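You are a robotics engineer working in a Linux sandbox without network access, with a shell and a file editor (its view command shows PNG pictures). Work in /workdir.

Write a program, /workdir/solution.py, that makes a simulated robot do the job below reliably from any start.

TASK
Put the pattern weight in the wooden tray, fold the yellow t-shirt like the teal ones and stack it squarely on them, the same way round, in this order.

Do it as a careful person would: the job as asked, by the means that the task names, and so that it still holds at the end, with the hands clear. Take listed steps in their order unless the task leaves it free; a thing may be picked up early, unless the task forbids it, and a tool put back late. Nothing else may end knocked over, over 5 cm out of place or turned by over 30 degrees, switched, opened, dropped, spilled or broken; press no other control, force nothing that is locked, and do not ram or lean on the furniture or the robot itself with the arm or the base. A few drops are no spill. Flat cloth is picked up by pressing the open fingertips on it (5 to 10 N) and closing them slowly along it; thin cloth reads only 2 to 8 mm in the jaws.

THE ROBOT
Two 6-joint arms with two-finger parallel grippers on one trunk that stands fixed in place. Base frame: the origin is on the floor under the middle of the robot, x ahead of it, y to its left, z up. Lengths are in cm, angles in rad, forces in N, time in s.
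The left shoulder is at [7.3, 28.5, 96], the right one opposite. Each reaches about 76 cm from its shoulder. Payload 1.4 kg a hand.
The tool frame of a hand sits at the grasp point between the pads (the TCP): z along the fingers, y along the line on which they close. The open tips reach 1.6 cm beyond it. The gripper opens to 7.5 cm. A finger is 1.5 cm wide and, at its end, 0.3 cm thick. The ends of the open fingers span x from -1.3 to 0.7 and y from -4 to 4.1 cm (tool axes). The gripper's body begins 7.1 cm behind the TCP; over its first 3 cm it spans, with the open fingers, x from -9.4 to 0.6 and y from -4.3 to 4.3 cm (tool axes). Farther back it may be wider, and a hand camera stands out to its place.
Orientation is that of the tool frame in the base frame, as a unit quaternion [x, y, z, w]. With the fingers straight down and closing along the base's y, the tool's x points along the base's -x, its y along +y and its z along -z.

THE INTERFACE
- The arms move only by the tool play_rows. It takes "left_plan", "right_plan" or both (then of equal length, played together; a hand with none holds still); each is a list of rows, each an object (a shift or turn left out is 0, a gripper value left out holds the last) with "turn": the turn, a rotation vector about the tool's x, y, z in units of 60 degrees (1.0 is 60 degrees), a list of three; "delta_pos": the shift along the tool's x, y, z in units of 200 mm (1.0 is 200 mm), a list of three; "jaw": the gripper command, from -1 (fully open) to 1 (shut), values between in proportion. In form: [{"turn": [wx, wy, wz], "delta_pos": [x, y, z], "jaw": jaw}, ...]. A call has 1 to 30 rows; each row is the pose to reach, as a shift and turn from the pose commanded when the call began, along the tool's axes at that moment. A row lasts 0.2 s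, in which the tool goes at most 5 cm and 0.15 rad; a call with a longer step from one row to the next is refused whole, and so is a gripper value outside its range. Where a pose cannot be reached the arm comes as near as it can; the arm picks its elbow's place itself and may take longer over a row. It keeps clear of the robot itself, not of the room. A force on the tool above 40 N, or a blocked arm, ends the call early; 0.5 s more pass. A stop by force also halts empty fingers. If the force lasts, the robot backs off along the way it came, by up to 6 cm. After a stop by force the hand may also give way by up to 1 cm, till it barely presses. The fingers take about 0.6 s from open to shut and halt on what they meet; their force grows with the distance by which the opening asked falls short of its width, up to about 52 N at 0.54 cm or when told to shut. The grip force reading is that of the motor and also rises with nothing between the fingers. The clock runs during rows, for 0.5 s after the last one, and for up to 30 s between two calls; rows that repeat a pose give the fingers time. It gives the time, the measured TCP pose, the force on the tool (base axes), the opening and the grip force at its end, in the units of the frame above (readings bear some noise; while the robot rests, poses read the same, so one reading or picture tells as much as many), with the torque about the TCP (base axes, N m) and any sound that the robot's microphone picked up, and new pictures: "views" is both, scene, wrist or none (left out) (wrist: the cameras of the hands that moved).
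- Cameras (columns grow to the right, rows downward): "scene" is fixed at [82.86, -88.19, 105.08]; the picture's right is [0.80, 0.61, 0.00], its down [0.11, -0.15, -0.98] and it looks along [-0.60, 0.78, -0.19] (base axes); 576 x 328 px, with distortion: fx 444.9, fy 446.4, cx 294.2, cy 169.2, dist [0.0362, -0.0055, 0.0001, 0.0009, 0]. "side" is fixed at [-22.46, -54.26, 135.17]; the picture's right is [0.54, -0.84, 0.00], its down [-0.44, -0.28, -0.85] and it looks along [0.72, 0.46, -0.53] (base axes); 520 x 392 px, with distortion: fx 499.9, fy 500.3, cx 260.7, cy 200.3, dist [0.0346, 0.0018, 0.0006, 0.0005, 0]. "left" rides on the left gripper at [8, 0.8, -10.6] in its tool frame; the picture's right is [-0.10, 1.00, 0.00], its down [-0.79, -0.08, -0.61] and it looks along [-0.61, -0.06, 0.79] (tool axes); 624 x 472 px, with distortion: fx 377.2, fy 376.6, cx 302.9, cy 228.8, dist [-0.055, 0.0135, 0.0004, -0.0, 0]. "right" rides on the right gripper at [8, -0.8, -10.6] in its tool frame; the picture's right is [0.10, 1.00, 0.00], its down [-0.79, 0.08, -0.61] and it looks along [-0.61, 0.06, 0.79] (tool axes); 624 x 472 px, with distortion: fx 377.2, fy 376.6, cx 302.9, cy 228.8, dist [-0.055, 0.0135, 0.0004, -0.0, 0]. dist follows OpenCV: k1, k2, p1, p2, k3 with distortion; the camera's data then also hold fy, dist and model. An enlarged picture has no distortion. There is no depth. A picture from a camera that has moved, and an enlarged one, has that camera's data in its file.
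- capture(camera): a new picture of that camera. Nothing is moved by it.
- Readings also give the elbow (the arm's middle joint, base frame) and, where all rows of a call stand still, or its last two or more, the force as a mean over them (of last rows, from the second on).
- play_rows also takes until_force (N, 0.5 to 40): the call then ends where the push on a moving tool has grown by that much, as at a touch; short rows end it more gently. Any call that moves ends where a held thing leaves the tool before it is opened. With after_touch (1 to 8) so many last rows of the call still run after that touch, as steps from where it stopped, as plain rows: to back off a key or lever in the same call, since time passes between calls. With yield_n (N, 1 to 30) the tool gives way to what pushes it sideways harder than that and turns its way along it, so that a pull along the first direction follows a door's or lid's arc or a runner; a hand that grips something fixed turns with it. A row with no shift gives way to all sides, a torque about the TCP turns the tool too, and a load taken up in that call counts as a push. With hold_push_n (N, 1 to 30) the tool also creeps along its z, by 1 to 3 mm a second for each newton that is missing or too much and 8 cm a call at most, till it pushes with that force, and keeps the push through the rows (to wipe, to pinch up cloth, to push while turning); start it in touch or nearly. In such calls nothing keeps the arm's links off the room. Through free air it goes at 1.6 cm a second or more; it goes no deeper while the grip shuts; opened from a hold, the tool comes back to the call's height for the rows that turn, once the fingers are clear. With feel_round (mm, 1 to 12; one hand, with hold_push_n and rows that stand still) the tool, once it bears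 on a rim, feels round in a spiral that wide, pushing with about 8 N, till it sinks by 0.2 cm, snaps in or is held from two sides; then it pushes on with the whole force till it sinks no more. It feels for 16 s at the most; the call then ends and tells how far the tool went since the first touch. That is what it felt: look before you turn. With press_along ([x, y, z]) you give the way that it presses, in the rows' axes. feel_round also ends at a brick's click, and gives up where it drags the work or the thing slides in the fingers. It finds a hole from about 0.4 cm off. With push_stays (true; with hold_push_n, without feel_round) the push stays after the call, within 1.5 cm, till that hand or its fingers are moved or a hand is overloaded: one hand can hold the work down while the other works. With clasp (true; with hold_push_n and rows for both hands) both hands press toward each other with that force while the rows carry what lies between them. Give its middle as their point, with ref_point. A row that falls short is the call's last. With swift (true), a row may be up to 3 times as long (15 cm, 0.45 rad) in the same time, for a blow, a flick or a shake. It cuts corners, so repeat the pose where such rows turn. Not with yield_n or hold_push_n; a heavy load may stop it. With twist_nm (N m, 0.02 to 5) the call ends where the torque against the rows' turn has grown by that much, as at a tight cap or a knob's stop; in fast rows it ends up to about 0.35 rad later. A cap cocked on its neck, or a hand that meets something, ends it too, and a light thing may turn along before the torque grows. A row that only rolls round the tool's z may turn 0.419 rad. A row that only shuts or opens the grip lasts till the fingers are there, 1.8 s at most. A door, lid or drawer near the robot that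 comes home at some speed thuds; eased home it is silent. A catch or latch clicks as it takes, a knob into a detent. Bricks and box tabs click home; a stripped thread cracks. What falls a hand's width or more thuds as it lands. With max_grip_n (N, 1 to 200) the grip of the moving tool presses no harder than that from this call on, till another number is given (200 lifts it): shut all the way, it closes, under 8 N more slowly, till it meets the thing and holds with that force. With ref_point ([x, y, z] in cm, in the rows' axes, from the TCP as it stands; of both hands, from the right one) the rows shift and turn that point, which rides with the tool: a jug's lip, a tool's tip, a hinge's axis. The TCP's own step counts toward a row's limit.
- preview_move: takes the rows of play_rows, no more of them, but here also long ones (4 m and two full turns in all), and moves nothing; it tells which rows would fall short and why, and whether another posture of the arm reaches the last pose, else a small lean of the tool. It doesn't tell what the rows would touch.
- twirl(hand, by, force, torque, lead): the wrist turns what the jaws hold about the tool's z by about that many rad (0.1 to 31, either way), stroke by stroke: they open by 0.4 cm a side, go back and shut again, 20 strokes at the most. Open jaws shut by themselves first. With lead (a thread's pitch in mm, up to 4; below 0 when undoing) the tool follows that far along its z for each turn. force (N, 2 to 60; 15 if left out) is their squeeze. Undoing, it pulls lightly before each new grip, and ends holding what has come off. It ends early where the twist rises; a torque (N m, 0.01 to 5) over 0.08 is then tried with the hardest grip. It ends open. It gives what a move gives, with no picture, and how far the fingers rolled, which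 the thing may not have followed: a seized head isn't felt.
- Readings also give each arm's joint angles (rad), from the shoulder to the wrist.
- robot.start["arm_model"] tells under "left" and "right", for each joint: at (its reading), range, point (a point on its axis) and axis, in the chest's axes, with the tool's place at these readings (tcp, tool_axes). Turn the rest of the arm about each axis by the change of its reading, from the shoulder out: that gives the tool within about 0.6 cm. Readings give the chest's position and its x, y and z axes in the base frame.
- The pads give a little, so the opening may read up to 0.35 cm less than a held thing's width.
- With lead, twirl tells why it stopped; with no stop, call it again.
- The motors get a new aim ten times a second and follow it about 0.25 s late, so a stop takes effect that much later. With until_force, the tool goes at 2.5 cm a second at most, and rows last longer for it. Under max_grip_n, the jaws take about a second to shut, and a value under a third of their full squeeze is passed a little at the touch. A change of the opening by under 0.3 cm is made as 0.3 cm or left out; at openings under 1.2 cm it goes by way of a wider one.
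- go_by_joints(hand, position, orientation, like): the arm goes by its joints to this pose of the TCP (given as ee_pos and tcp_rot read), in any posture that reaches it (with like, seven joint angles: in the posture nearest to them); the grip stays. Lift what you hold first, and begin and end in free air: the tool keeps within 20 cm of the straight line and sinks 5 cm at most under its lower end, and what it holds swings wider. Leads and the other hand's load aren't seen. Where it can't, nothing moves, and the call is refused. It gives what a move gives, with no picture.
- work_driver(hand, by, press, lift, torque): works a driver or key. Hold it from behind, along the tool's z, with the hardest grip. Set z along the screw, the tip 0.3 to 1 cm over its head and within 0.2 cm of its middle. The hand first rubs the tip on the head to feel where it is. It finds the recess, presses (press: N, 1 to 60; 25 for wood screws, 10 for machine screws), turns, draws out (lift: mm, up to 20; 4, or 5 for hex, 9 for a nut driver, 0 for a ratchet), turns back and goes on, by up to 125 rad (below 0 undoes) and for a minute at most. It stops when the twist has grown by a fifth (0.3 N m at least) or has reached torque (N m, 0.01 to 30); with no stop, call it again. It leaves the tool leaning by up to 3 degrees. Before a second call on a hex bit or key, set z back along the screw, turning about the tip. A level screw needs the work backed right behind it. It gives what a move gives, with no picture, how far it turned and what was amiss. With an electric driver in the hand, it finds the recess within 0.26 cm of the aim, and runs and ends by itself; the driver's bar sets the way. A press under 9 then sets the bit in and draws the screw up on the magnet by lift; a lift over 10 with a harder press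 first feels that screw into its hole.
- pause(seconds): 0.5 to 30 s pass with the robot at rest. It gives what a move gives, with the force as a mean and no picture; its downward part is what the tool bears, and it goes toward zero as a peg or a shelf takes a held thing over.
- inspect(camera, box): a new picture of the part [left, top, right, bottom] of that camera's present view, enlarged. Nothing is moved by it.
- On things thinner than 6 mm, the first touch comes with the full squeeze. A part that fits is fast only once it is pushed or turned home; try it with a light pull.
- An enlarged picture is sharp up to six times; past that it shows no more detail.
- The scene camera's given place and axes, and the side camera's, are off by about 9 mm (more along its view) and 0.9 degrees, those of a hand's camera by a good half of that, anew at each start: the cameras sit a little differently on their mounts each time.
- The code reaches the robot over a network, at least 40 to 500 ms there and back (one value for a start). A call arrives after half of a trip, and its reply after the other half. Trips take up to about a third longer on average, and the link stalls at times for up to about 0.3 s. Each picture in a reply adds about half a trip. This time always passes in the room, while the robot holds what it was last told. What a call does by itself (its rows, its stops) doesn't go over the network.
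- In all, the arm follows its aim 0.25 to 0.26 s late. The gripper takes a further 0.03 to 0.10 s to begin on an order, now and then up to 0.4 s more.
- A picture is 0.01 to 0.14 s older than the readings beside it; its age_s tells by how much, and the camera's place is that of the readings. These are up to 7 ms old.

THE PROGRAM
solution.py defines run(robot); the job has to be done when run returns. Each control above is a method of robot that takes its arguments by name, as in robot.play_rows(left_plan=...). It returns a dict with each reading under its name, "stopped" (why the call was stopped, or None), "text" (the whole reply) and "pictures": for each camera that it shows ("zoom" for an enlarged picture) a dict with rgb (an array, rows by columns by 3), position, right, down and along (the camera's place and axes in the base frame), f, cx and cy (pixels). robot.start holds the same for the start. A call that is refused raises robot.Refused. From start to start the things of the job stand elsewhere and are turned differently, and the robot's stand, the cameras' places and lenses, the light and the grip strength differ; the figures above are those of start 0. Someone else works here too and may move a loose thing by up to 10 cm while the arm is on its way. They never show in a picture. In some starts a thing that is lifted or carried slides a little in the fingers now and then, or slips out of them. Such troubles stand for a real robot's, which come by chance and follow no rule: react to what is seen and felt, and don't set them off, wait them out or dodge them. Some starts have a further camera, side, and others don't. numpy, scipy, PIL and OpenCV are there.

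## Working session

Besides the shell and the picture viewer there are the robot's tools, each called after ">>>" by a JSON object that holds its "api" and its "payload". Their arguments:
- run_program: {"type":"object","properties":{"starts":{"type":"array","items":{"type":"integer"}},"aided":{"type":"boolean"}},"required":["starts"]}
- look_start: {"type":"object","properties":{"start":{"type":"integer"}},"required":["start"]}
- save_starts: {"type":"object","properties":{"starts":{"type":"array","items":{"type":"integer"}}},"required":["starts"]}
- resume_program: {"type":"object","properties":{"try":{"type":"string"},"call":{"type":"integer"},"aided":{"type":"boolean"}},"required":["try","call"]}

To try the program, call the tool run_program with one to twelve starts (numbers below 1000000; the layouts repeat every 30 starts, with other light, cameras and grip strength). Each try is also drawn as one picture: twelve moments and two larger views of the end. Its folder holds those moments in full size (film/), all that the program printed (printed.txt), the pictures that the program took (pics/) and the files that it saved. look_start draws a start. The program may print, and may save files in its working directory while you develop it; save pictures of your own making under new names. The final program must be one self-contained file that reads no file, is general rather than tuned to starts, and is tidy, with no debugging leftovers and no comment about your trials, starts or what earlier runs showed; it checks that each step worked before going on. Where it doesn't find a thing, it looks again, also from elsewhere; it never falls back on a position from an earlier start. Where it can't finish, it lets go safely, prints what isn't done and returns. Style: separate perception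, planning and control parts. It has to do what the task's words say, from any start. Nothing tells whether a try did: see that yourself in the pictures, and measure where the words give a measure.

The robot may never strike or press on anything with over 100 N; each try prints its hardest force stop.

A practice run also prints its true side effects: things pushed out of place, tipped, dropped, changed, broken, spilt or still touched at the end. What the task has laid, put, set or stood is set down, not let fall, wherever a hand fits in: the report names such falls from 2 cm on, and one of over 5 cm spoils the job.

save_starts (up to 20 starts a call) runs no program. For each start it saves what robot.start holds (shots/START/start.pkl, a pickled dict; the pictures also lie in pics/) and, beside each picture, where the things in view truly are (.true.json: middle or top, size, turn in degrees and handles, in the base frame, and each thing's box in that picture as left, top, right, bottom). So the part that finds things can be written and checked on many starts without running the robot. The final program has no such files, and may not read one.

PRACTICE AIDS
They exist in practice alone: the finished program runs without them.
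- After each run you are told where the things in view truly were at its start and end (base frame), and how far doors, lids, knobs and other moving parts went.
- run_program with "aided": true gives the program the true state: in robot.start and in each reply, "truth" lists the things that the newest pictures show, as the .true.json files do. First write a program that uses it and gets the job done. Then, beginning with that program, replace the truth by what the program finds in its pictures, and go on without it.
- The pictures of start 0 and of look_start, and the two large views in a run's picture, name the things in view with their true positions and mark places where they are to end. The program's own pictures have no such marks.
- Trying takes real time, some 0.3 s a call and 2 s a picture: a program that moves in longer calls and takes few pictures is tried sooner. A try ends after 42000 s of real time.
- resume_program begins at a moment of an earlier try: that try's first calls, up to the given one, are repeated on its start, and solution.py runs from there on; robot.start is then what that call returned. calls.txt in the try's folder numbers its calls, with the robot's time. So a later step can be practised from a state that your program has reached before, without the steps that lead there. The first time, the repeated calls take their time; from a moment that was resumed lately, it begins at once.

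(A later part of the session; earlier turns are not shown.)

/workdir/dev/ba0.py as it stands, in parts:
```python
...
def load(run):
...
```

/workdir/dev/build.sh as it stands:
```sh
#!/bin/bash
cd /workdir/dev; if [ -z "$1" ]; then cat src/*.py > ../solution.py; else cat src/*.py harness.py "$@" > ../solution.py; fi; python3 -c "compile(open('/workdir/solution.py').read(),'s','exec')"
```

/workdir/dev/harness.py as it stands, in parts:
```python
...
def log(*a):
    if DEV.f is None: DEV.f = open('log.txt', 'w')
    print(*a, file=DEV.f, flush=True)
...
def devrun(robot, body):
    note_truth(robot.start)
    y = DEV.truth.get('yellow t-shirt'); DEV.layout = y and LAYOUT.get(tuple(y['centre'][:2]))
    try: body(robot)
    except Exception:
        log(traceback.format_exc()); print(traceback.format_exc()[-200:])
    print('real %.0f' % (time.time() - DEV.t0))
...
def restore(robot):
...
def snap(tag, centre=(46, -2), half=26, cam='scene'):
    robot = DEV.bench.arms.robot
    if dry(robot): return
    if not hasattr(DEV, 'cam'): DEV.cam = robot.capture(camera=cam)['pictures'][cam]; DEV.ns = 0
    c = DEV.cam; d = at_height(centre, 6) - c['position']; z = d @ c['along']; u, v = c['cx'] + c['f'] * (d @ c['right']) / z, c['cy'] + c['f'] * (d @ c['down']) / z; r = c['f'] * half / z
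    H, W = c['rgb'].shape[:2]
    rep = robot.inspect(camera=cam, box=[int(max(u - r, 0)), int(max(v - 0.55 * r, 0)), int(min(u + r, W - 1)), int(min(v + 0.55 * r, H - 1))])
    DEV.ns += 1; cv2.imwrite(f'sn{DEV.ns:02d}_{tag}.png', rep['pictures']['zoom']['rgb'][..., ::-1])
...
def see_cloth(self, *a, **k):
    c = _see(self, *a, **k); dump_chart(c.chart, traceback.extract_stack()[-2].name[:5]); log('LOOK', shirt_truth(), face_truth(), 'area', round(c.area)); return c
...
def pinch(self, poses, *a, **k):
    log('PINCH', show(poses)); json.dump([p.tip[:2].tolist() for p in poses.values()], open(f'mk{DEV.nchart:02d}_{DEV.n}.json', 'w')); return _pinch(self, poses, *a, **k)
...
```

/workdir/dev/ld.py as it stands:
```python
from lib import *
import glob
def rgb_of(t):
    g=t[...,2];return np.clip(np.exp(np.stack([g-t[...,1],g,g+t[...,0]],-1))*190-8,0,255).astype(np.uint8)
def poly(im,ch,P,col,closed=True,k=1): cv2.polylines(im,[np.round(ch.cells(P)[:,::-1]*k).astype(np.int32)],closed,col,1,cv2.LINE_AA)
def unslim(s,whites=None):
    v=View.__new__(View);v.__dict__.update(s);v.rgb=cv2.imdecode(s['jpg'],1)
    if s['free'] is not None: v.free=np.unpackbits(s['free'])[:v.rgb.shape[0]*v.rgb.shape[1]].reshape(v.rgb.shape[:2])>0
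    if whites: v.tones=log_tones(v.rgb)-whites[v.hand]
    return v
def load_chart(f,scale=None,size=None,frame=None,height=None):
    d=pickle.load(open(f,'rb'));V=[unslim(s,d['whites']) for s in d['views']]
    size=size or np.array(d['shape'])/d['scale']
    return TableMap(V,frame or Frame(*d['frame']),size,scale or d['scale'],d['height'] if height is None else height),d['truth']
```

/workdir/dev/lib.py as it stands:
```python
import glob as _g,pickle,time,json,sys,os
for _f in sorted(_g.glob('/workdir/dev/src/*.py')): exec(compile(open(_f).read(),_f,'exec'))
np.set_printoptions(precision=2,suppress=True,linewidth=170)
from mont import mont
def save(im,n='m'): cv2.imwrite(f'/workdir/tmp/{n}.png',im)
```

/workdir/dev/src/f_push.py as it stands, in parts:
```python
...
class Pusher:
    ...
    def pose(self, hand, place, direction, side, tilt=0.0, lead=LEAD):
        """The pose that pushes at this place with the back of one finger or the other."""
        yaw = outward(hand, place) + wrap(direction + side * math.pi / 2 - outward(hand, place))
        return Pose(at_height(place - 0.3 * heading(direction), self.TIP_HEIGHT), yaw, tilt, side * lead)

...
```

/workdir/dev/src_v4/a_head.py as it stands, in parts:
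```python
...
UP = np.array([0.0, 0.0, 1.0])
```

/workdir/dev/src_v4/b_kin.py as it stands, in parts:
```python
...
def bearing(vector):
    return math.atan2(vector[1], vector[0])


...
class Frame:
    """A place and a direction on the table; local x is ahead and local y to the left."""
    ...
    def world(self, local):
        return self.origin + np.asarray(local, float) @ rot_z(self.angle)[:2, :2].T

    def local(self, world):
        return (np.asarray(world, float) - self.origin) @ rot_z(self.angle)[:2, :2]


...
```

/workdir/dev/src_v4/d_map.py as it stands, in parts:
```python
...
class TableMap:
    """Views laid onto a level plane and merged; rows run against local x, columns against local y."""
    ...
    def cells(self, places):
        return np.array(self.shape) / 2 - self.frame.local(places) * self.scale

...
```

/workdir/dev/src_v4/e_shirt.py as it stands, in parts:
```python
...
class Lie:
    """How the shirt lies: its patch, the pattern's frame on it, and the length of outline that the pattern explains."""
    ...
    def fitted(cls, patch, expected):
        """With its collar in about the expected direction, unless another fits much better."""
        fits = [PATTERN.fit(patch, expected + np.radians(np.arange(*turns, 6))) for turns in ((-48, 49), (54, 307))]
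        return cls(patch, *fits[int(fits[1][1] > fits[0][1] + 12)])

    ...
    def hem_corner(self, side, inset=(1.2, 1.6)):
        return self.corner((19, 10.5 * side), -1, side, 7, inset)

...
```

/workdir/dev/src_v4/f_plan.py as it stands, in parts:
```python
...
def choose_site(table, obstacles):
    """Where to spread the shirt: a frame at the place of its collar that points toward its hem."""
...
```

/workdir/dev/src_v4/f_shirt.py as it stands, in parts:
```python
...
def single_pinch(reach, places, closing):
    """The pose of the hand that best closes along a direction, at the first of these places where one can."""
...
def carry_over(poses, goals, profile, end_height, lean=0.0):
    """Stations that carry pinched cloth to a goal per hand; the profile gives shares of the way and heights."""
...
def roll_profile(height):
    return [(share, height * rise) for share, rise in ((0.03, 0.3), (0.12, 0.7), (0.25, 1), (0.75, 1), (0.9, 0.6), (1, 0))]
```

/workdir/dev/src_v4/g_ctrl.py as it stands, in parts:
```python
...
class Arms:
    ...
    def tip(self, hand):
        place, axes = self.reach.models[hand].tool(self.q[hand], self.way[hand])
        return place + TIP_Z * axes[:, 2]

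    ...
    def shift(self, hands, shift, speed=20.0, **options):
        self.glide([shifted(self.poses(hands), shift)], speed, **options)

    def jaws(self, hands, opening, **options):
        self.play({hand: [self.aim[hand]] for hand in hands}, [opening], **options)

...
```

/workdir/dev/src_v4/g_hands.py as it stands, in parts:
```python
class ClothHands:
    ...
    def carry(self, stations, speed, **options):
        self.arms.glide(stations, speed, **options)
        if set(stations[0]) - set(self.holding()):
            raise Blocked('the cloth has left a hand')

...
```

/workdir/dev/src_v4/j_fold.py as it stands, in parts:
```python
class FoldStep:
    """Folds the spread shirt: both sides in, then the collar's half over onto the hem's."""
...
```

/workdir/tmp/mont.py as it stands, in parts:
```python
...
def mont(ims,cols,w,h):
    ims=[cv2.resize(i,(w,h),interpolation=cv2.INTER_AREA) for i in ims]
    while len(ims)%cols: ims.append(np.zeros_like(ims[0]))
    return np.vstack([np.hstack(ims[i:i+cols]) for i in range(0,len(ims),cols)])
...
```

```bash
cd /workdir/dev; ls ../runs/028_start11/ch*.png | xargs -n1 basename | tr '\n' ' '; cat > mf.py <<'EOF'
# python3 mf.py RUN anchor-regex offsets(comma) width cols [starts]
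from ld import *
import re
run,pat,offs,w,cols=sys.argv[1],sys.argv[2],list(map(int,sys.argv[3].split(','))),int(sys.argv[4]),int(sys.argv[5]);ks=sys.argv[6:];ims=[];lab=[]
for d in ([f'../runs/{run}_start{k}' for k in ks] or sorted(glob.glob(f'../runs/{run}_start*'),key=lambda s:int(s.split('start')[1]))):
    fs=sorted(glob.glob(d+'/ch*.pkl'));a=[i for i,f in enumerate(fs) if re.search(pat,os.path.basename(f))]
    if not a: continue
    for o in offs:
        if a[0]+o>=len(fs): ims.append(np.zeros((w,w,3),np.uint8));lab.append('');continue
        f=fs[a[0]+o];n=os.path.basename(f)[:-4]
        D=pickle.load(open(f,'rb'));im=cv2.imread(f[:-4]+'.png');ch=TableMap.__new__(TableMap);ch.frame,ch.shape,ch.scale=Frame(*D['frame']),D['shape'],D['scale']
        k=w/(im.shape[0]-10*ch.scale);im=cv2.resize(im,None,fx=k,fy=k,interpolation=cv2.INTER_CUBIC);t=D['truth'].get('yellow t-shirt',{});s=''
        if 'own_corners' in t:
            for p,c in zip(t['own_corners']+[t['neck']],((0,0,255),(255,0,0),(255,0,255),(255,255,0),(0,200,0))): cv2.circle(im,np.round(ch.cells(p[:2])[::-1]*k).astype(int).tolist(),3,c,1,cv2.LINE_AA)
            s=' %.2f'%t['lies_open']
        for P in sum([json.load(open(g)) for g in glob.glob(d+'/mk'+n[2:4]+'_*')],[]): cv2.drawMarker(im,np.round(ch.cells(P)[::-1]*k).astype(int).tolist(),(0,0,0),cv2.MARKER_TILTED_CROSS,7,1)
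        c=(im.shape[0]-w)//2;ims.append(im[c:c+w,c:c+w]);lab.append(d.split('start')[1]+' '+n[2:]+s)
cv2.imwrite('/workdir/tmp/m.png',mont(ims,cols,w,w,lab));print(len(ims))
EOF
python3 mf.py 028 tuck -1,0,1 250 6
```

```text
ch01_run.png ch02_hand_.png ch03_run.png ch04_run.png ch05_run.png ch06_run.png ch07_tuck_.png ch08_run.png ch09_pile.png ch10_pile.png ch11_pile.png ch12_pile.png ch13_run.png ch14_pile.png ch15_run.png 36
```

View /workdir/tmp/m.png

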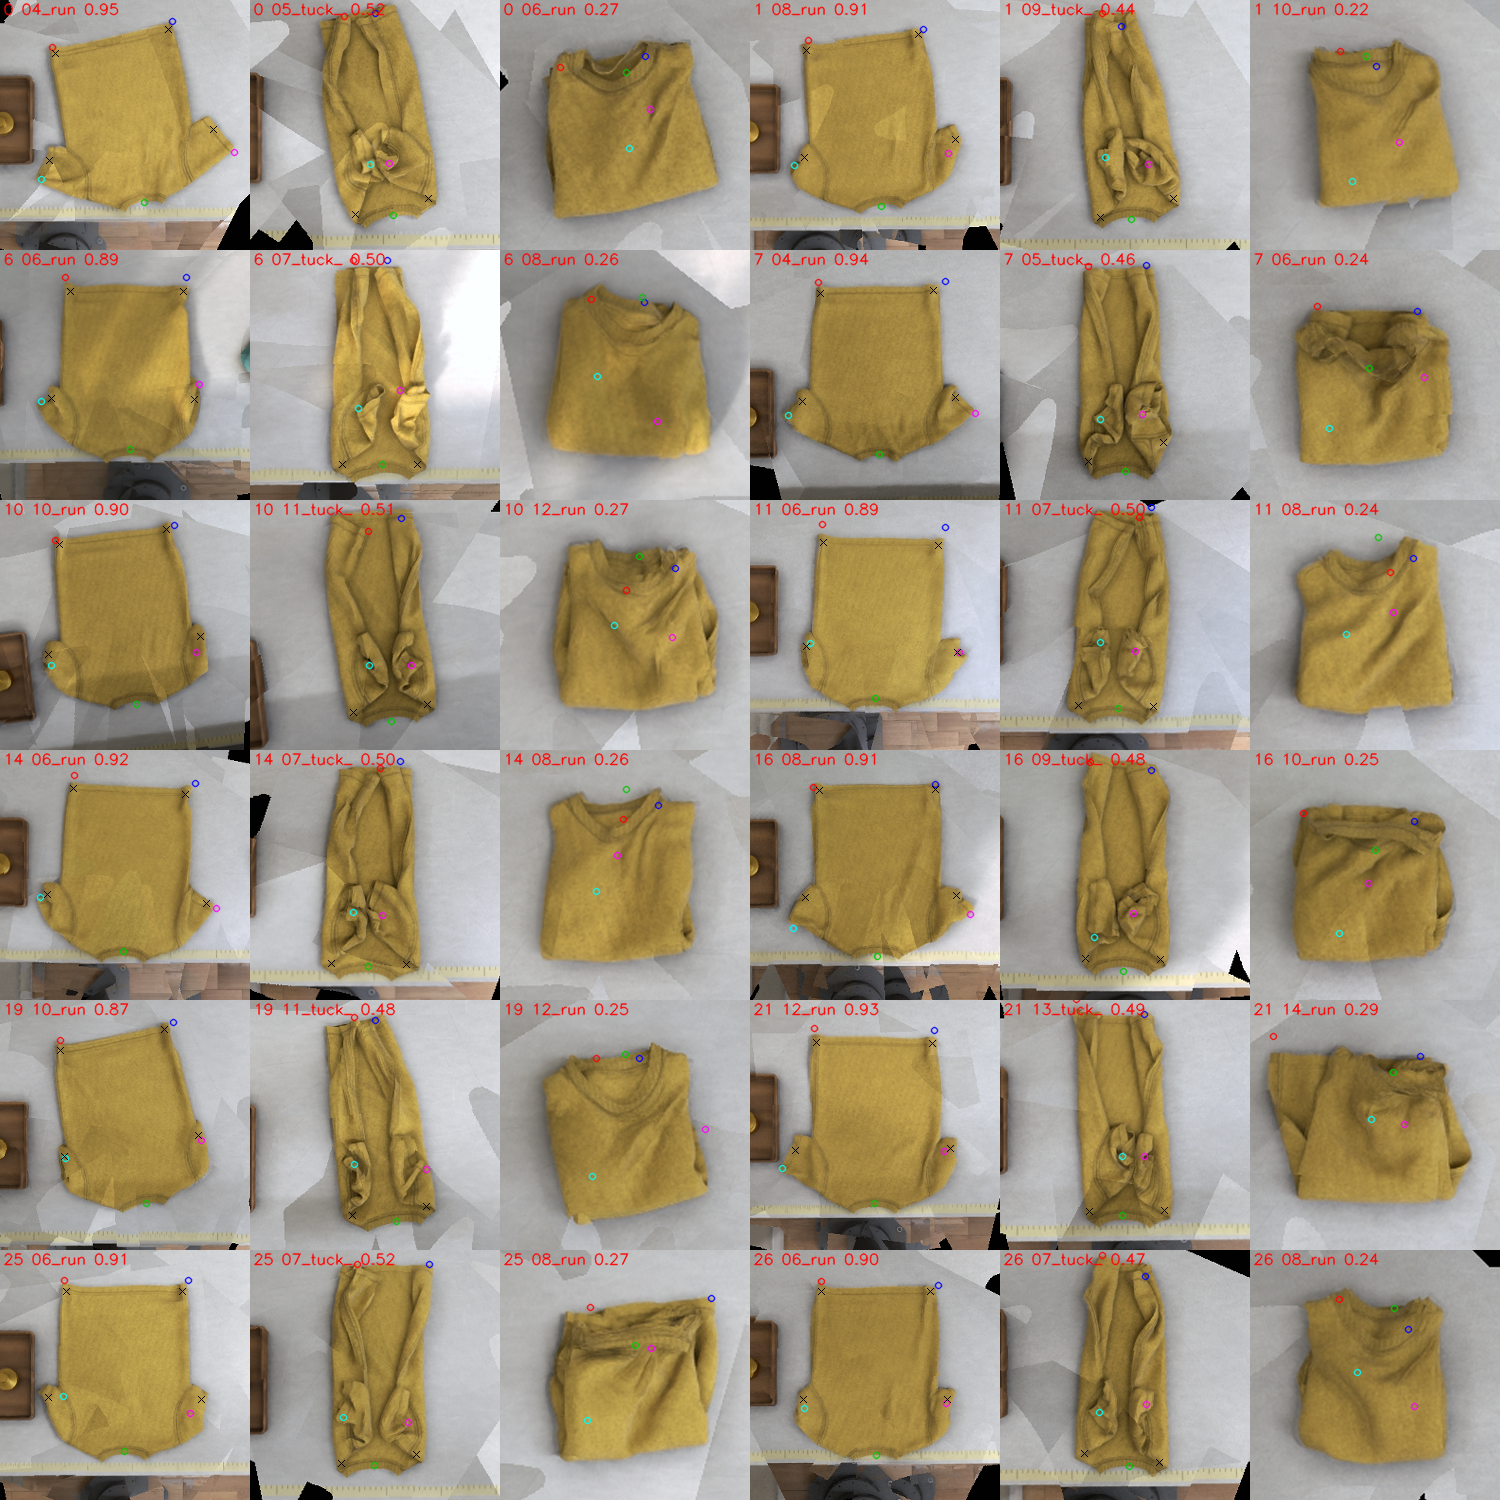

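```bash
cd /workdir/dev; python3 - <<'EOF'
s=open('mf.py').read()
s=s.replace("""a=[i for i,f in enumerate(fs) if re.search(pat,os.path.basename(f))]""","""a=[i for i,f in enumerate(fs) if re.search(pat,os.path.basename(f))]
    if pat.isupper():
        L=open(d+'/log.txt').read();a=[L[:L.index('\\n'+pat)].count('\\nCHART')] if '\\n'+pat in L else []""")
open('mf.py','w').write(s)
EOF
python3 mf.py 028 PACKET -1,0 250 6; cd ../runs; for s in 1 6 10 14 26; do echo == $s; grep -E "^(DRAG|PILE|PACKET)" 028_start$s/log.txt | sed 's/array//g; s/ can .*//; s/Y(.*//' | cut -c1-100; done
```

```text
22
== 1
DRAG [ 58.6 -56.5] -14 -> [ 40.5 -29.9] 7
PILE [ 45.7 -35.3] -9 [29.8 22.9] t(40.0 -32.5 -5) 0(51.5 -46.8 -9) 
DRAG [ 45.7 -35.3] -9 -> [ 40.5 -29.9] 7
PILE [ 36.3 -27.6] -4 [17.5 16.8] t(40.1 -32.6 -5) 0(50.8 -45.9 -10) 
DRAG [ 36.3 -27.6] -4 -> [ 40.5 -29.9] 7
PILE [ 36.4 -27.8] -4 [18. 16.] t(40.1 -32.6 -5) 0(50.8 -45.9 -10) 
DRAG [ 36.4 -27.8] -4 -> [ 40.5 -29.9] 7
PILE [ 36.4 -27.9] -4 [18. 16.] t(40.1 -32.6 -5) 0(50.8 -45.9 -10) 
DRAG [ 36.4 -27.9] -4 -> [ 40.5 -29.9] 7
PILE [ 36.5 -27.9] -3 [18.1 16. ] t(40.1 -32.6 -5) 0(50.9 -45.9 -10) 
DRAG [ 36.5 -27.9] -3 -> [38.6 -9.5] 7
PILE [ 36.4 -22.9] 1 [18.5  8.8] t(40.1 -32.6 -5) 0(36.3 -28.4 -5) 
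DRAG [ 36.4 -22.9] 1 -> [38.6 -9.5] 7
PILE [ 36.3 -23. ] 1 [18.7  8.7] t(40.1 -32.6 -5) 0(36.3 -28.4 -5) 
DRAG [ 36.3 -23. ] 1 -> [38.6 -9.5] 7
PILE [ 36.3 -23. ] 1 [18.7  8.8] t(40.1 -32.6 -5) 0(36.3 -28.4 -5) 
DRAG [ 36.3 -23. ] 1 -> [38.6 -9.5] 7
PILE [ 36.5 -22.8] 1 [18.7  9.2] t(40.1 -32.6 -5) 0(36.4 -28.1 -5) 
DRAG [ 36.5 -22.8] 1 -> [38.6 -9.5] 7
PILE [ 36.5 -22.8] 1 [18.7  9.2] t(40.1 -32.6 -5) 0(36.4 -28.1 -5) 
PACKET [58.6 -7.1] 7 [17.6 15.2] PILE [ 36.5 -22.8] 1 [18.7  9.2] t(40.1 -32.6 -5) 0(36.4 -28.1 -5)
DRAG [ 36.5 -22.8] 1 -> [ 58.6 -56.5] -14
PILE [ 51.4 -46. ] -11 [16.7 15.2] t(40.1 -32.6 -5) 0(36.4 -28.1 -5) 
DRAG [ 51.4 -46. ] -11 -> [ 58.6 -56.5] -14
PILE [ 51.9 -46.4] -2 [17.4 16.4] t(40.1 -32.6 -5) 0(36.4 -28.1 -5) 
DRAG [ 51.9 -46.4] -2 -> [ 58.6 -56.5] -14
PILE [ 51.4 -46.1] -7 [16.8 15.2] t(40.1 -32.6 -5) 0(36.4 -28.1 -5) 
DRAG [ 51.4 -46.1] -7 -> [ 58.6 -56.5] -14
PILE [ 51.9 -46.4] -1 [17.4 16.4] t(40.1 -32.6 -5) 0(36.4 -28.1 -5) 
DRAG [ 51.9 -46.4] -1 -> [ 58.6 -56.5] -14
PILE [ 51.3 -45.9] -10 [16.7 15.2] t(40.1 -32.6 -5) 0(50.9 -45.9 -10) 
== 6
DRAG [ 49.7 -36.8] -36 -> [ 35.1 -19.3] -6
PILE [ 34.6 -19.3] -5 [19.1 16.8] t(36.8 -19.6 -4) 0(37.3 -19.1 -6) 
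DRAG [ 34.6 -19.3] -5 -> [37.6  1.1] -6
PILE [34.5  1.4] -36 [18.6 17.3] t(36.3 0.8 -34) 0(36.4 1.1 -37) 
DRAG [34.5  1.4] -36 -> [37.6  1.1] -6
PILE [37.4  2.5] -29 [18.6 16.9] t(39.4 2.3 -26) 0(39.7 2.3 -29) 
DRAG [37.4  2.5] -29 -> [37.6  1.1] -6
PILE [38.7  0.6] -15 [18.9 16.8] t(40.5 0.4 -13) 0(40.9 0.7 -16) 
DRAG [38.7  0.6] -15 -> [37.6  1.1] -6
PILE [37.1  0.9] -16 [18.6 17.1] t(39.1 0.7 -14) 0(39.6 0.9 -17) 
DRAG [37.1  0.9] -16 -> [37.6  1.1] -6
PILE [37.7  1.6] -11 [18.7 17. ] t(39.6 1.5 -11) 0(40.1 1.8 -14) 
PACKET [58.  -0.9] -6 [18.4 18.1] PILE [37.7  1.6] -11 [18.7 17. ] t(39.6 1.5 -11) 0(40.1 1.8 -14)
DRAG [37.7  1.6] -11 -> [ 49.7 -36.8] -36
== 10
DRAG [ 38.1 -44.4] 16 -> [ 32.5 -18.3] -9
PILE [ 31.4 -17.5] -24 [18.8 17. ] t(31.0 -18.0 -23) 0(31.3 -17.9 -26) 
DRAG [ 31.4 -17.5] -24 -> [36.1  1.9] -9
PILE [35.5  1. ] -23 [18.7 17. ] t(35.0 0.7 -22) 0(35.3 0.8 -25) 
DRAG [35.5  1. ] -23 -> [36.1  1.9] -9
PILE [35.7  2.8] -15 [19.  16.8] t(35.4 2.6 -15) 0(35.8 2.7 -18) 
DRAG [35.7  2.8] -15 -> [36.1  1.9] -9
PILE [36.5  1.9] -13 [18.9 17. ] t(36.1 1.5 -12) 0(36.6 1.7 -15) 
PACKET [56.3 -1.2] -9 [18.3 18.1] PILE [36.5  1.9] -13 [18.9 17. ] t(36.1 1.5 -12) 0(36.6 1.7 -15)
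DRAG [36.5  1.9] -13 -> [ 38.1 -44.4] 16
== 14
DRAG [ 48.4 -44.1] 29 -> [ 37.2 -24.4] -1
PILE [ 36.3 -24.2] -15 [18.7 17.3] t(37.0 -25.1 -15) 0(37.4 -24.8 -17) 
DRAG [ 36.3 -24.2] -15 -> [37.9 -3.9] -1
== 26
DRAG [ 54.1 -51.7] 13 -> [ 38.4 -24.6] 1
PILE [ 38.8 -26.7] -4 [22.4 20.6] t(37.5 -25.0 -7) 0(41.6 -30.6 -10) 
DRAG [ 38.8 -26.7] -4 -> [38.6 -4. ] 1
PILE [39.4 -4.9] 4 [22.4 22.5] t(38.0 -2.4 4) 0(42.5 -8.0 -5) 
DRAG [39.4 -4.9] 4 -> [38.6 -4. ] 1
PILE [38.8 -4.3] 0 [22.4 22.5] t(37.2 -1.9 0) 0(41.5 -7.8 -7) 
PACKET [59.4 -3.8] 1 [19.  16.3] PILE [38.8 -4.3] 0 [22.4 22.5] t(37.2 -1.9 0) 0(41.5 -7.8 -7)
```

View /workdir/tmp/m.png

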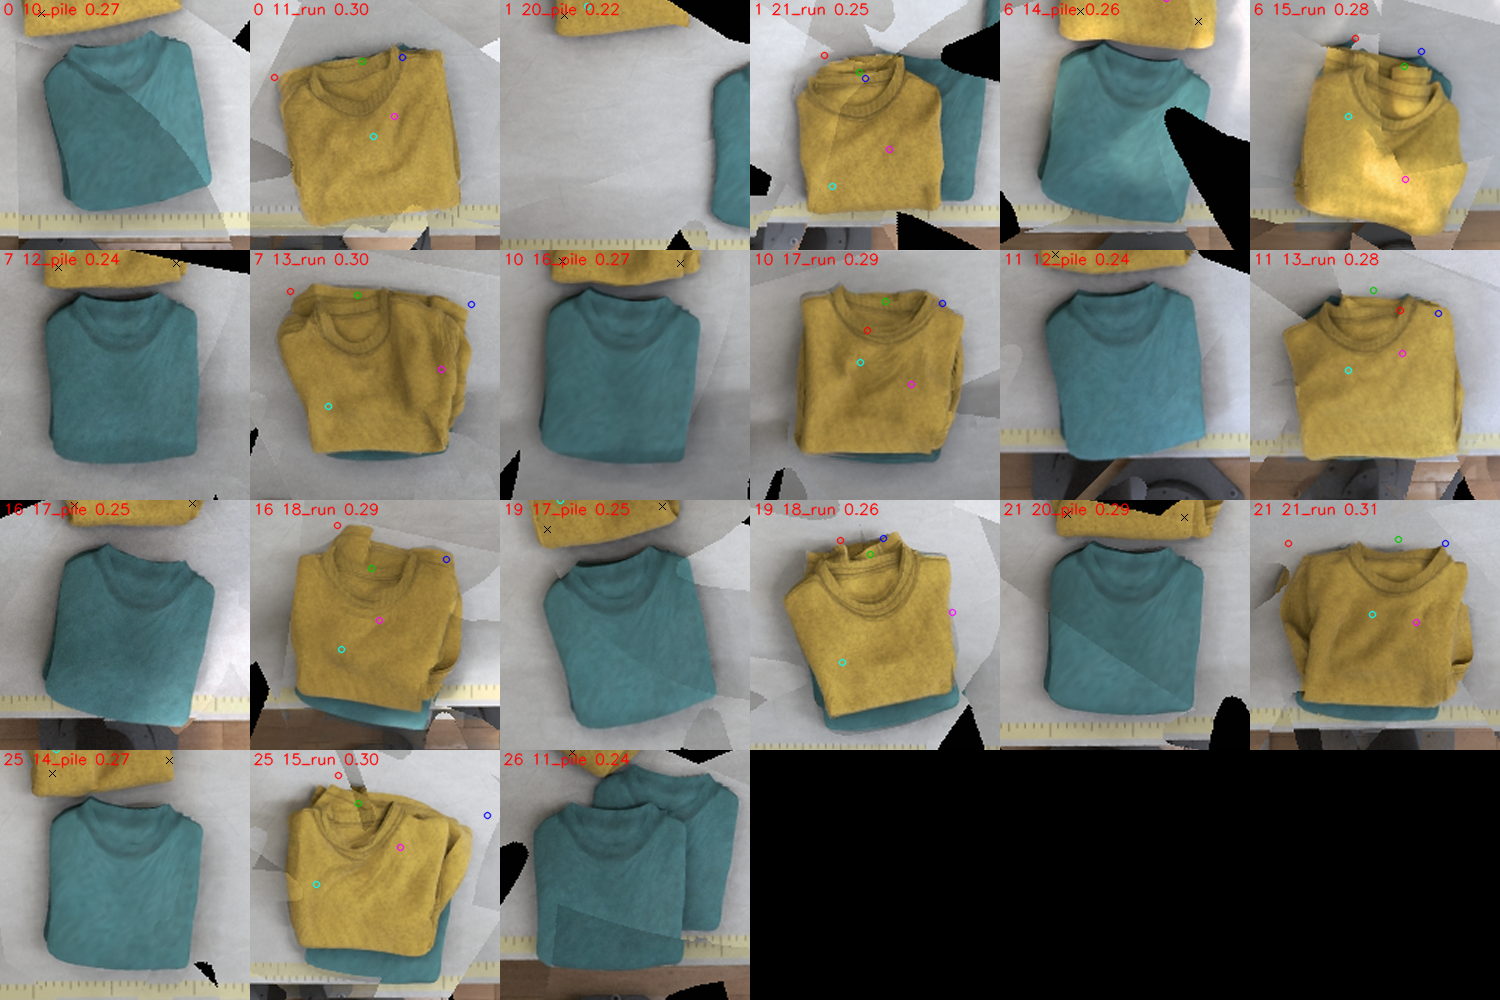

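```bash
cd /workdir/runs; for s in 0 1 6 7 10 11 14 16 19 21 25 26; do echo -n "$s: "; grep -A400 "CHART.*tuck" 028_start$s/log.txt | grep -E "^LOOK" | sed 's/LOOK//; s/) .* area/)/' | tr '\n' ' '; echo; done; ls 028_start11/film; python3 - <<'EOF'
import pickle,glob,sys
sys.path.insert(0,'/workdir/dev')
D=pickle.load(open('/workdir/runs/028_start11/ch15_run.pkl','rb'))
for k,v in D['truth'].items():
    if 'shirt' in k: print(k,v)
EOF
grep -B3 -A1 "^BLOCKED" 028_start14/log.txt 028_start16/log.txt 028_start25/log.txt | cut -c1-260; grep "MARK flat" 028_*/log.txt | tr '\n' ' '
```

```text
0:  (0.52, 3.6) 598  (0.27, 5.9) 301  (0.3, 8.7) 329 
1:  (0.44, 4.0) 499  (0.22, 4.8) 246  (0.25, 6.3) 251  (0.25, 5.9) 259 
6:  (0.5, 4.4) 563  (0.26, 4.7) 287  (0.28, 8.0) 308 
7:  (0.46, 6.4) 513  (0.24, 7.2) 276  (0.3, 9.0) 335 
10:  (0.51, 3.6) 588  (0.27, 5.4) 295  (0.29, 8.3) 312 
11:  (0.5, 4.0) 554  (0.24, 4.4) 278  (0.28, 8.5) 313  (0.28, 8.6) 305 
14:  (0.5, 3.8) 559  (0.26, 5.0) 286 
16:  (0.48, 4.1) 553  (0.25, 5.7) 281  (0.29, 8.4) 315 
19:  (0.48, 3.9) 532  (0.25, 4.5) 281  (0.26, 8.4) 290 
21:  (0.49, 4.1) 551  (0.29, 5.5) 318  (0.31, 8.5) 334 
25:  (0.52, 4.3) 583  (0.27, 5.5) 289  (0.3, 9.2) 314 
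26:  (0.47, 4.3) 525  (0.24, 5.3) 276 
00_0s.png
01_26s.png
02_55s.png
03_87s.png
04_113s.png
05_143s.png
06_181s.png
07_229s.png
08_288s.png
09_379s.png
10_471s.png
11_566s.png
yellow t-shirt {'name': 'yellow t-shirt', 'centre': [49.2, -44.4, 79.5], 'corners': [[41.9, -35.8, 80.6], [40.2, -51.5, 79.0], [56.6, -52.8, 80.0], [56.3, -33.9, 79.0]], 'top_z': 82.6, 'own_corners': [[55.2, -46.7, 79.5], [54.4, -51.2, 79.1], [50.3, -46.0, 78.8], [49.4, -39.8, 79.6]], 'lies_open': 0.28, 'neck': [58.0, -44.4, 79.1]}
folded teal t-shirt {'name': 'folded teal t-shirt', 'centre': [50.1, -43.5, 77.0], 'size': [18.0, 19.9, 2.0], 'yaw': -89.0, 'tilt': 0, 'foot_top_z': [76.0, 78.1]}
folded teal t-shirt0 {'name': 'folded teal t-shirt', 'centre': [50.8, -43.0, 75.0], 'size': [18.0, 19.9, 2.0], 'yaw': -92.0, 'tilt': 0, 'foot_top_z': [73.7, 76.2]}
028_start14/log.txt-DRAG [ 36.3 -24.2] -15 -> [37.9 -3.9] -1 can [37.9 -2.9] {'r': (array([ 37.6, -20.4]), array([26, 17,  0]))} {'r': (array([38.3,  1. ]), array([40, 17,  0]))}
028_start14/log.txt-184 t440 +2.7 R2091 drag/go/travel |r [ 37.2 -20.3  11.8] e[-0.3  0.1 -0.2] F[0 0 2] w6.46 
028_start14/log.txt-185 t442 +2.1 R2093 drag/glide/follow |r [ 37.5 -20.1   3.3] e[-0.1  0.2  1.3] F[1 1 1] w6.46 stopped in row 8 (right hand): the force on the tool passed its limit at 40 N (the readings are from after the stop); the commanded pose is now th
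028_start14/log.txt:BLOCKED stopped in row 8 (right hand): the force on the tool passed its limit at 40 N (the readings are from after the stop); the commanded pose is now the measured one glide/follow/binit
028_start14/log.txt-Traceback (most recent call last):
--
028_start16/log.txt-23 t63 +1.1 R82 move_on/carry/follow |r [ 35.8 -14.2   2.8] e[-0.2 -0.2 -1.1] F[-2 -2 -3] w4.58 
028_start16/log.txt-24 t65 +2.3 R85 carry/glide/follow |r [ 35.7 -14.1   0.6] e[-0.3 -0.1  0.9] F[-3 -1 10] w4.58 
028_start16/log.txt-25 t66 +1.0 R86 carry/let_go/jaws |r [ 35.5 -14.   -0.1] e[-0.5 -0.   0.2] F[1 0 2] w7.46 stopped in row 1 (right hand): the force on the tool passed its limit at 40 N (the readings are from after the stop); the commanded pose is now the me
028_start16/log.txt:BLOCKED stopped in row 1 (right hand): the force on the tool passed its limit at 40 N (the readings are from after the stop); the commanded pose is now the measured one let_go/jaws/binit
028_start16/log.txt-26 t67 +1.0 R86 body/let_go/jaws |r [ 35.5 -14.   -0.1] e[-0.  -0.2 -0.1] F[0 1 4] w7.46 
--
028_start25/log.txt-20 t56 +1.8 R68 move_on/pick_up/jaws |r [ 35.6 -32.2   0.1] e[-0.4  0.  -0.1] F[-1  1  3] w4.61 
028_start25/log.txt-21 t58 +1.4 R69 carry/glide/follow |r [ 36.1 -32.    2.2] e[ 0.1 -0.3 -0.4] F[-1  0 -5] w4.61 
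028_start25/log.txt-22 t60 +2.5 R72 move_on/carry/follow |r [ 30.6 -25.1   2.4] e[-0.  -1.1  0.1] F[0 1 0] w1.94 stopped in row 6 (right hand): the held thing left the tool; the commanded pose is now the measured one
028_start25/log.txt:BLOCKED stopped in row 6 (right hand): the held thing left the tool; the commanded pose is now the measured one carry/follow/binit
028_start25/log.txt-23 t62 +1.5 R73 body/let_go/jaws |r [ 30.6 -25.1   2.4] e[ 0.  -0.   0.1] F[-1  0  0] w7.46 
028_start0/log.txt:MARK flat 103 028_start1/log.txt:MARK flat 164 028_start10/log.txt:MARK flat 193 028_start11/log.txt:MARK flat 131 028_start14/log.txt:MARK flat 130 028_start16/log.txt:MARK flat 164 028_start19/log.txt:MARK flat 197 028_start21/log.txt:MARK flat 210 028_start25/log.txt:MARK flat 154 028_start26/log.txt:MARK flat 125 028_start6/log.txt:MARK flat 108 028_start7/log.txt:MARK flat 101 
```

View /workdir/runs/028_start11/film.png

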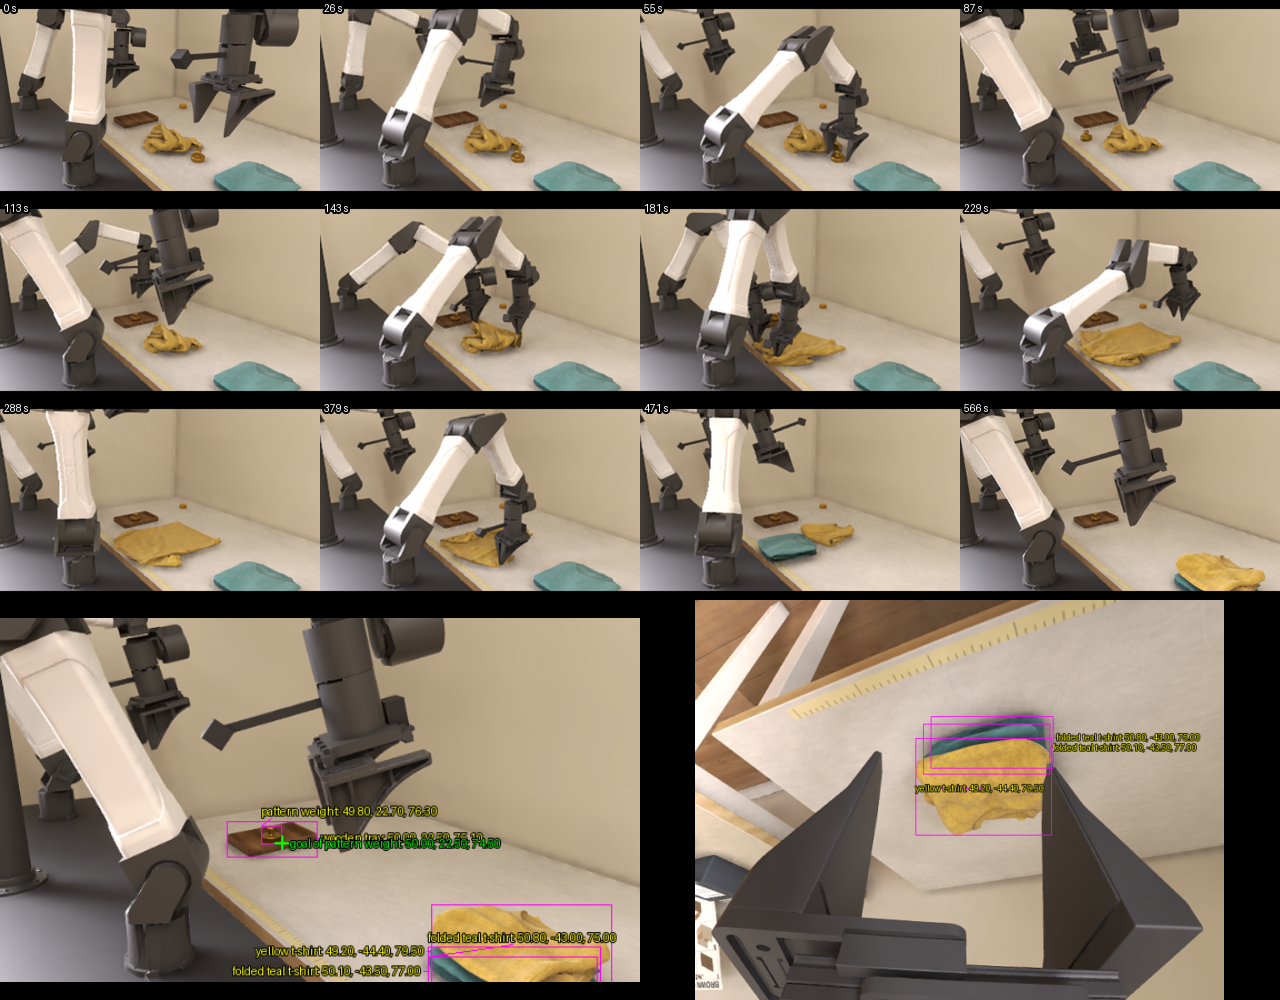

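```bash
cd /workdir/runs; for s in 0 1 6 7 16 19 21 25 26; do echo == $s; grep -m1 -A8 "^DRAG" 028_start$s/log.txt | grep -E "drag/glide|drag/follow" | cut -d'|' -f2 | cut -c1-80;  grep -m2 "^PILE" 028_start$s/log.txt | sed 's/.*\] t/t/; s/Y(.*//' | tr '\n' '|'; echo; done; grep -h "0(" 027_start*/printed.txt
```

```text
== 0
r [ 57.9 -56.9   3.8] e[0.5 0.1 1.8] F[-10   6   4] w6.45 
r [ 46.5 -31.2   3.7] e[ 2.6 -0.9  1.7] F[ 5 -3  4] w6.45 
t(44.5 -35.1 0) 0(45.1 -34.7 -2) |t(40.2 -15.0 -10) 0(40.7 -14.7 -12) |
== 1
r [ 57.9 -52.5   3.3] e[0.2 0.1 1.3] F[-9  4  4] w6.47 
r [ 38.6 -26.5   2.3] e[ 0.9 -0.8  0.3] F[ 5 -2  1] w6.49 
t(40.0 -32.5 -5) 0(51.5 -46.8 -9) |t(40.1 -32.6 -5) 0(50.8 -45.9 -10) |
== 6
r [ 49.6 -32.7   3.1] e[0.6 0.1 1.1] F[-2  2 10] w6.50 
r [ 35.  -15.1   3.4] e[3.1 0.4 1.4] F[ 4 -2  4] w6.46 
t(36.8 -19.6 -4) 0(37.3 -19.1 -6) |t(36.3 0.8 -34) 0(36.4 1.1 -37) |
== 7
r [ 34.3 -44.9   2.6] e[0.2 0.2 0.6] F[-2  0 15] w6.50 
r [ 35.1 -17.1   3.1] e[ 1.9 -1.   1.1] F[-2 -6  8] w6.47 
t(33.3 -21.9 -12) 0(33.7 -21.6 -15) |t(32.8 -1.7 -20) 0(33.1 -1.5 -23) |
== 16
r [ 50.  -46.    3.2] e[0.3 0.1 1.2] F[ 0 -1  8] w6.51 
r [ 40.3 -17.    3.7] e[ 2.2 -0.9  1.7] F[-2 -5  6] w6.51 
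t(38.1 -20.5 -19) 0(38.4 -20.3 -22) |t(40.3 -20.6 -5) 0(40.9 -20.2 -8) |
== 19
r [ 49.  -45.2   3. ] e[0.3 0.2 1. ] F[0 0 7] w6.51 
r [ 40.4 -22.8   3.4] e[ 2.4 -0.6  1.4] F[ 4 -2  4] w6.49 
t(38.6 -27.6 -1) 0(39.2 -27.2 -3) |t(34.7 -7.5 -11) 0(35.2 -7.2 -13) |
== 21
r [ 44.8 -44.1   3. ] e[ 0.1 -0.3  1. ] F[-1  0  8] w6.50 
r [ 34.2 -14.7   3.2] e[ 2.3 -0.2  1.2] F[-1 -5  7] w6.47 
t(35.4 -18.6 -7) 0(36.0 -18.2 -10) |t(34.2 0.9 -22) 0(34.5 1.0 -24) |
== 25
r [ 54.8 -48.3   3. ] e[0.3 0.3 1. ] F[-2  2  5] w6.50 
r [ 38.8 -22.7   3.4] e[ 2.7 -0.4  1.4] F[ 4 -2  3] w6.50 
t(39.6 -27.2 4) 0(40.3 -26.6 1) |t(36.1 -7.0 -10) 0(36.6 -6.7 -13) |
== 26
r [ 51.8 -48.6   3.1] e[0.4 0.1 1.1] F[0 0 5] w6.46 
r [ 38.5 -21.2   3.5] e[ 2.6 -0.9  1.5] F[ 4 -2  4] w6.46 
t(37.5 -25.0 -7) 0(41.6 -30.6 -10) |t(38.0 -2.4 4) 0(42.5 -8.0 -5) |
t(55.7 -61.7 -26) 0(55.9 -61.5 -29)
t(55.7 -61.7 -26) 0(55.9 -61.5 -29)
t(42.4 -51.6 -33) 0(42.6 -51.2 -36)
t(58.0 -58.0 -14) 0(58.4 -57.7 -17)
t(58.0 -58.0 -14) 0(58.4 -57.7 -17)
t(59.0 -63.9 -22) 0(59.3 -63.6 -24)
t(59.0 -63.9 -22) 0(59.3 -63.6 -24)
t(44.8 -52.8 -22) 0(45.4 -52.3 -26)
t(57.0 -53.0 -1) 0(57.6 -52.5 -3)
t(57.0 -53.0 -1) 0(57.6 -52.5 -3)
t(44.8 -42.5 1) 0(46.3 -42.4 -3)
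t(54.3 -52.5 12) 0(54.7 -51.6 10)
t(54.3 -52.5 12) 0(54.7 -51.6 10)
t(40.2 -42.5 4) 0(41.0 -42.1 1)
t(55.9 -57.2 -6) 0(56.4 -56.7 -9)
t(55.9 -57.2 -6) 0(56.4 -56.7 -9)
t(43.1 -46.4 -4) 0(43.7 -46.0 -7)
```

```bash
cd /workdir/dev; cat mkstate.py; for s in 7 11 25 21 16; do python3 mkstate.py 028 $s; done; cat ms.py; cat > y4.py <<'EOF'
def flat(robot):
    b = restore(robot); b.site = choose_site(b.table, [b.tray, b.pile])
    lie = Lie.fitted(b.see_cloth(b.site.world((19, 0)), 26, 5), b.site.angle + math.pi)
    return b, lie
def body(robot):
    b, lie = flat(robot); S = FoldStep(b); self = S
    for side in (1, -1):
        c = lie.frame.world((2, 6 * side))
        corner = lie.hem_corner(side, (1.1, 1.0))
        poses = single_pinch(self.reach, [corner + back * lie.along for back in range(8)], bearing(lie.across))
        goals = {hand: lie.frame.world((lie.frame.local(pose.tip[:2])[0] + 0.3, 1.5 * side)) for hand, pose in poses.items()}
        poses = self.hands.pinch(poses, 4.0, goals, drawn=2.0); snap('pinch', c, 11)
        st = carry_over(poses, goals, roll_profile(3.5), 0.8, 0.5)
        self.hands.carry(st[:3], 14); snap('up', c, 11)
        self.hands.carry(st[3:], 14, settle=1); snap('end', c, 11)
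        b.arms.jaws(list(poses), 2.0); snap('open', c, 11)
        b.arms.shift(list(poses), 10 * UP, 30); snap('off', c, 11)
    b.see_cloth(lie.frame.world((19, 0)), 21, 3, 1.2)
def run(robot): devrun(robot, body)
EOF
sed -i 's/d = at_height(centre, 6) - c/d = at_height(centre, 4) - c/' harness.py; ./build.sh st/028_7.py y4.py
```

```text
# python3 mkstate.py RUN START -> dev/st/RUN_START.py with the calibration of that try
from ld import *
import base64,zlib,re
run,k=sys.argv[1:3];d=f'../runs/{run}_start{k}'
V=[unslim(s) for s in pickle.load(open(d+'/survey.pkl','rb'))]
for v in V: v.rgb=v.rgb.copy()
e=Eyes(V);log=open(d+'/log.txt').read()
fr=eval(re.search(r'friction (\[\[.*?\]\])',log).group(1))
chart=TableMap([e.prepare(v) for v in V],Frame(np.array([50.0,-8.0]),0.0),(96,156),3,1.0)
w=find_weight(chart);cl=Patch(chart,find_cloth(chart,[(w,3)]));table=find_table(chart,cl.middle);tray=find_tray(chart,table);pile=fit_box(chart.outline(find_teal(chart)))
S=dict(models={h:m.__dict__ for h,m in e.models.items()},eyes={k:v for k,v in e.__dict__.items() if k!='models'},friction=np.radians(fr),table=(table.origin,table.angle),
 tray=(tray.frame.origin,tray.frame.angle,tray.size),pile=(pile.frame.origin,pile.frame.angle,pile.size))
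os.makedirs('st',exist_ok=True);open(f'st/{run}_{k}.py','w').write('STATE = %r\n'%base64.b64encode(zlib.compress(pickle.dumps(S))));print(table,tray,pile)
Frame(origin=array([14.25, -0.12]), angle=np.float64(-0.008726646259971648)) Box(frame=Frame(origin=array([34.33, 28.  ]), angle=np.float64(3.141340991370532)), size=array([18.64, 12.  ])) Box(frame=Frame(origin=array([ 37.14, -48.16]), angle=np.float64(0.6365608776970757)), size=array([18.31, 17.48]))
Frame(origin=array([26.75,  0.23]), angle=np.float64(0.008726646259971648)) Box(frame=Frame(origin=array([48.17, 22.67]), angle=np.float64(3.143288774262728)), size=array([18.98, 11.99])) Box(frame=Frame(origin=array([ 48.53, -43.02]), angle=np.float64(3.108861879449805)), size=array([18.23, 17.4 ]))
Frame(origin=array([22.75,  0.2 ]), angle=np.float64(0.008726646259971648)) Box(frame=Frame(origin=array([44.15, 22.93]), angle=np.float64(3.1538726290138275)), size=array([18.95, 11.85])) Box(frame=Frame(origin=array([ 56.83, -52.1 ]), angle=np.float64(3.145384742658032)), size=array([18.34, 17.74]))
Frame(origin=array([22.25, -0.19]), angle=np.float64(-0.008726646259971648)) Box(frame=Frame(origin=array([44.01, 27.28]), angle=np.float64(3.1319189947480823)), size=array([18.65, 11.89])) Box(frame=Frame(origin=array([ 46.41, -47.75]), angle=np.float64(3.009438335579228)), size=array([18.21, 17.62]))
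Frame(origin=array([29.25, -0.26]), angle=np.float64(-0.008726646259971648)) Box(frame=Frame(origin=array([51.13, 27.32]), angle=np.float64(3.1346366465718614)), size=array([18.91, 11.97])) Box(frame=Frame(origin=array([ 53.39, -48.27]), angle=np.float64(0.6053936133143544)), size=array([18.21, 18.14]))
# python3 ms.py RUNDIRGLOB regex cols width : montage of snaps and charts in the order taken
from mont import *
import glob,re
pat,cols,w=sys.argv[2],int(sys.argv[3]),int(sys.argv[4]);ims=[];lab=[]
for d in [x for g in sys.argv[1].split(',') for x in sorted(glob.glob(f'../runs/{g}*'))]:
    for f in sorted(glob.glob(d+'/sn*.png'))+sorted(glob.glob(d+'/ch*.png')):
        n=os.path.basename(f)[:-4]
        if re.search(pat,n):
            i=cv2.imread(f)
            if n[:2]=='ch': c=i.shape[0]//10;i=i[c:-c,c:-c]
            ims.append(i);lab.append(os.path.basename(d).replace('_start','.')+' '+n)
h=int(w*float(sys.argv[5])) if len(sys.argv)>5 else w
cv2.imwrite('/workdir/tmp/m.png',mont(ims,cols,w,h,lab));print(len(ims))
```

>>> {"api": "resume_program", "payload": {"try": "028_start7", "call": 101, "aided": true}}

```text
start 7: the program ran to its end; ended at 315 s after 38 calls; force stops 0; side effects: none; picture: runs/029_start7/film.png
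truly, at the start (base frame, cm): pattern weight middle [27.9, -25.6, 75.8], turned -132.0 degrees; wooden tray top [35.0, 27.5, 74.5], turned 90.0 degrees; yellow t-shirt middle [35.6, -0.3, 76.4], its own corners (two of the hem, then the upper outer ends) [[33.2, 1.1, 74.2], [27.7, 3.8, 74.3], [29.3, 5.3, 74.4], [42.5, -2.6, 74.1]], the middle of its top edge [32.0, 11.1, 74.2], 26% lying open; wooden tray middle [35.0, 27.5, 75.1], turned -90.0 degrees; folded teal t-shirt middle [37.3, -49.0, 77.0], turned -53.0 degrees; folded teal t-shirt middle [37.2, -48.8, 75.0], turned -56.0 degrees
truly, at the end (base frame, cm): pattern weight middle [34.2, 27.3, 76.3], turned -48.0 degrees; wooden tray top [35.0, 27.5, 74.5], turned 90.0 degrees; yellow t-shirt middle [44.4, -1.1, 74.7], its own corners (two of the hem, then the upper outer ends) [[61.7, 2.1, 75.9], [62.2, -3.2, 75.1], [37.0, -21.5, 74.5], [37.9, 19.3, 74.6]], the middle of its top edge [26.7, -0.9, 74.2], 72% lying open; wooden tray middle [35.0, 27.5, 75.1], turned -90.0 degrees
real 540
```

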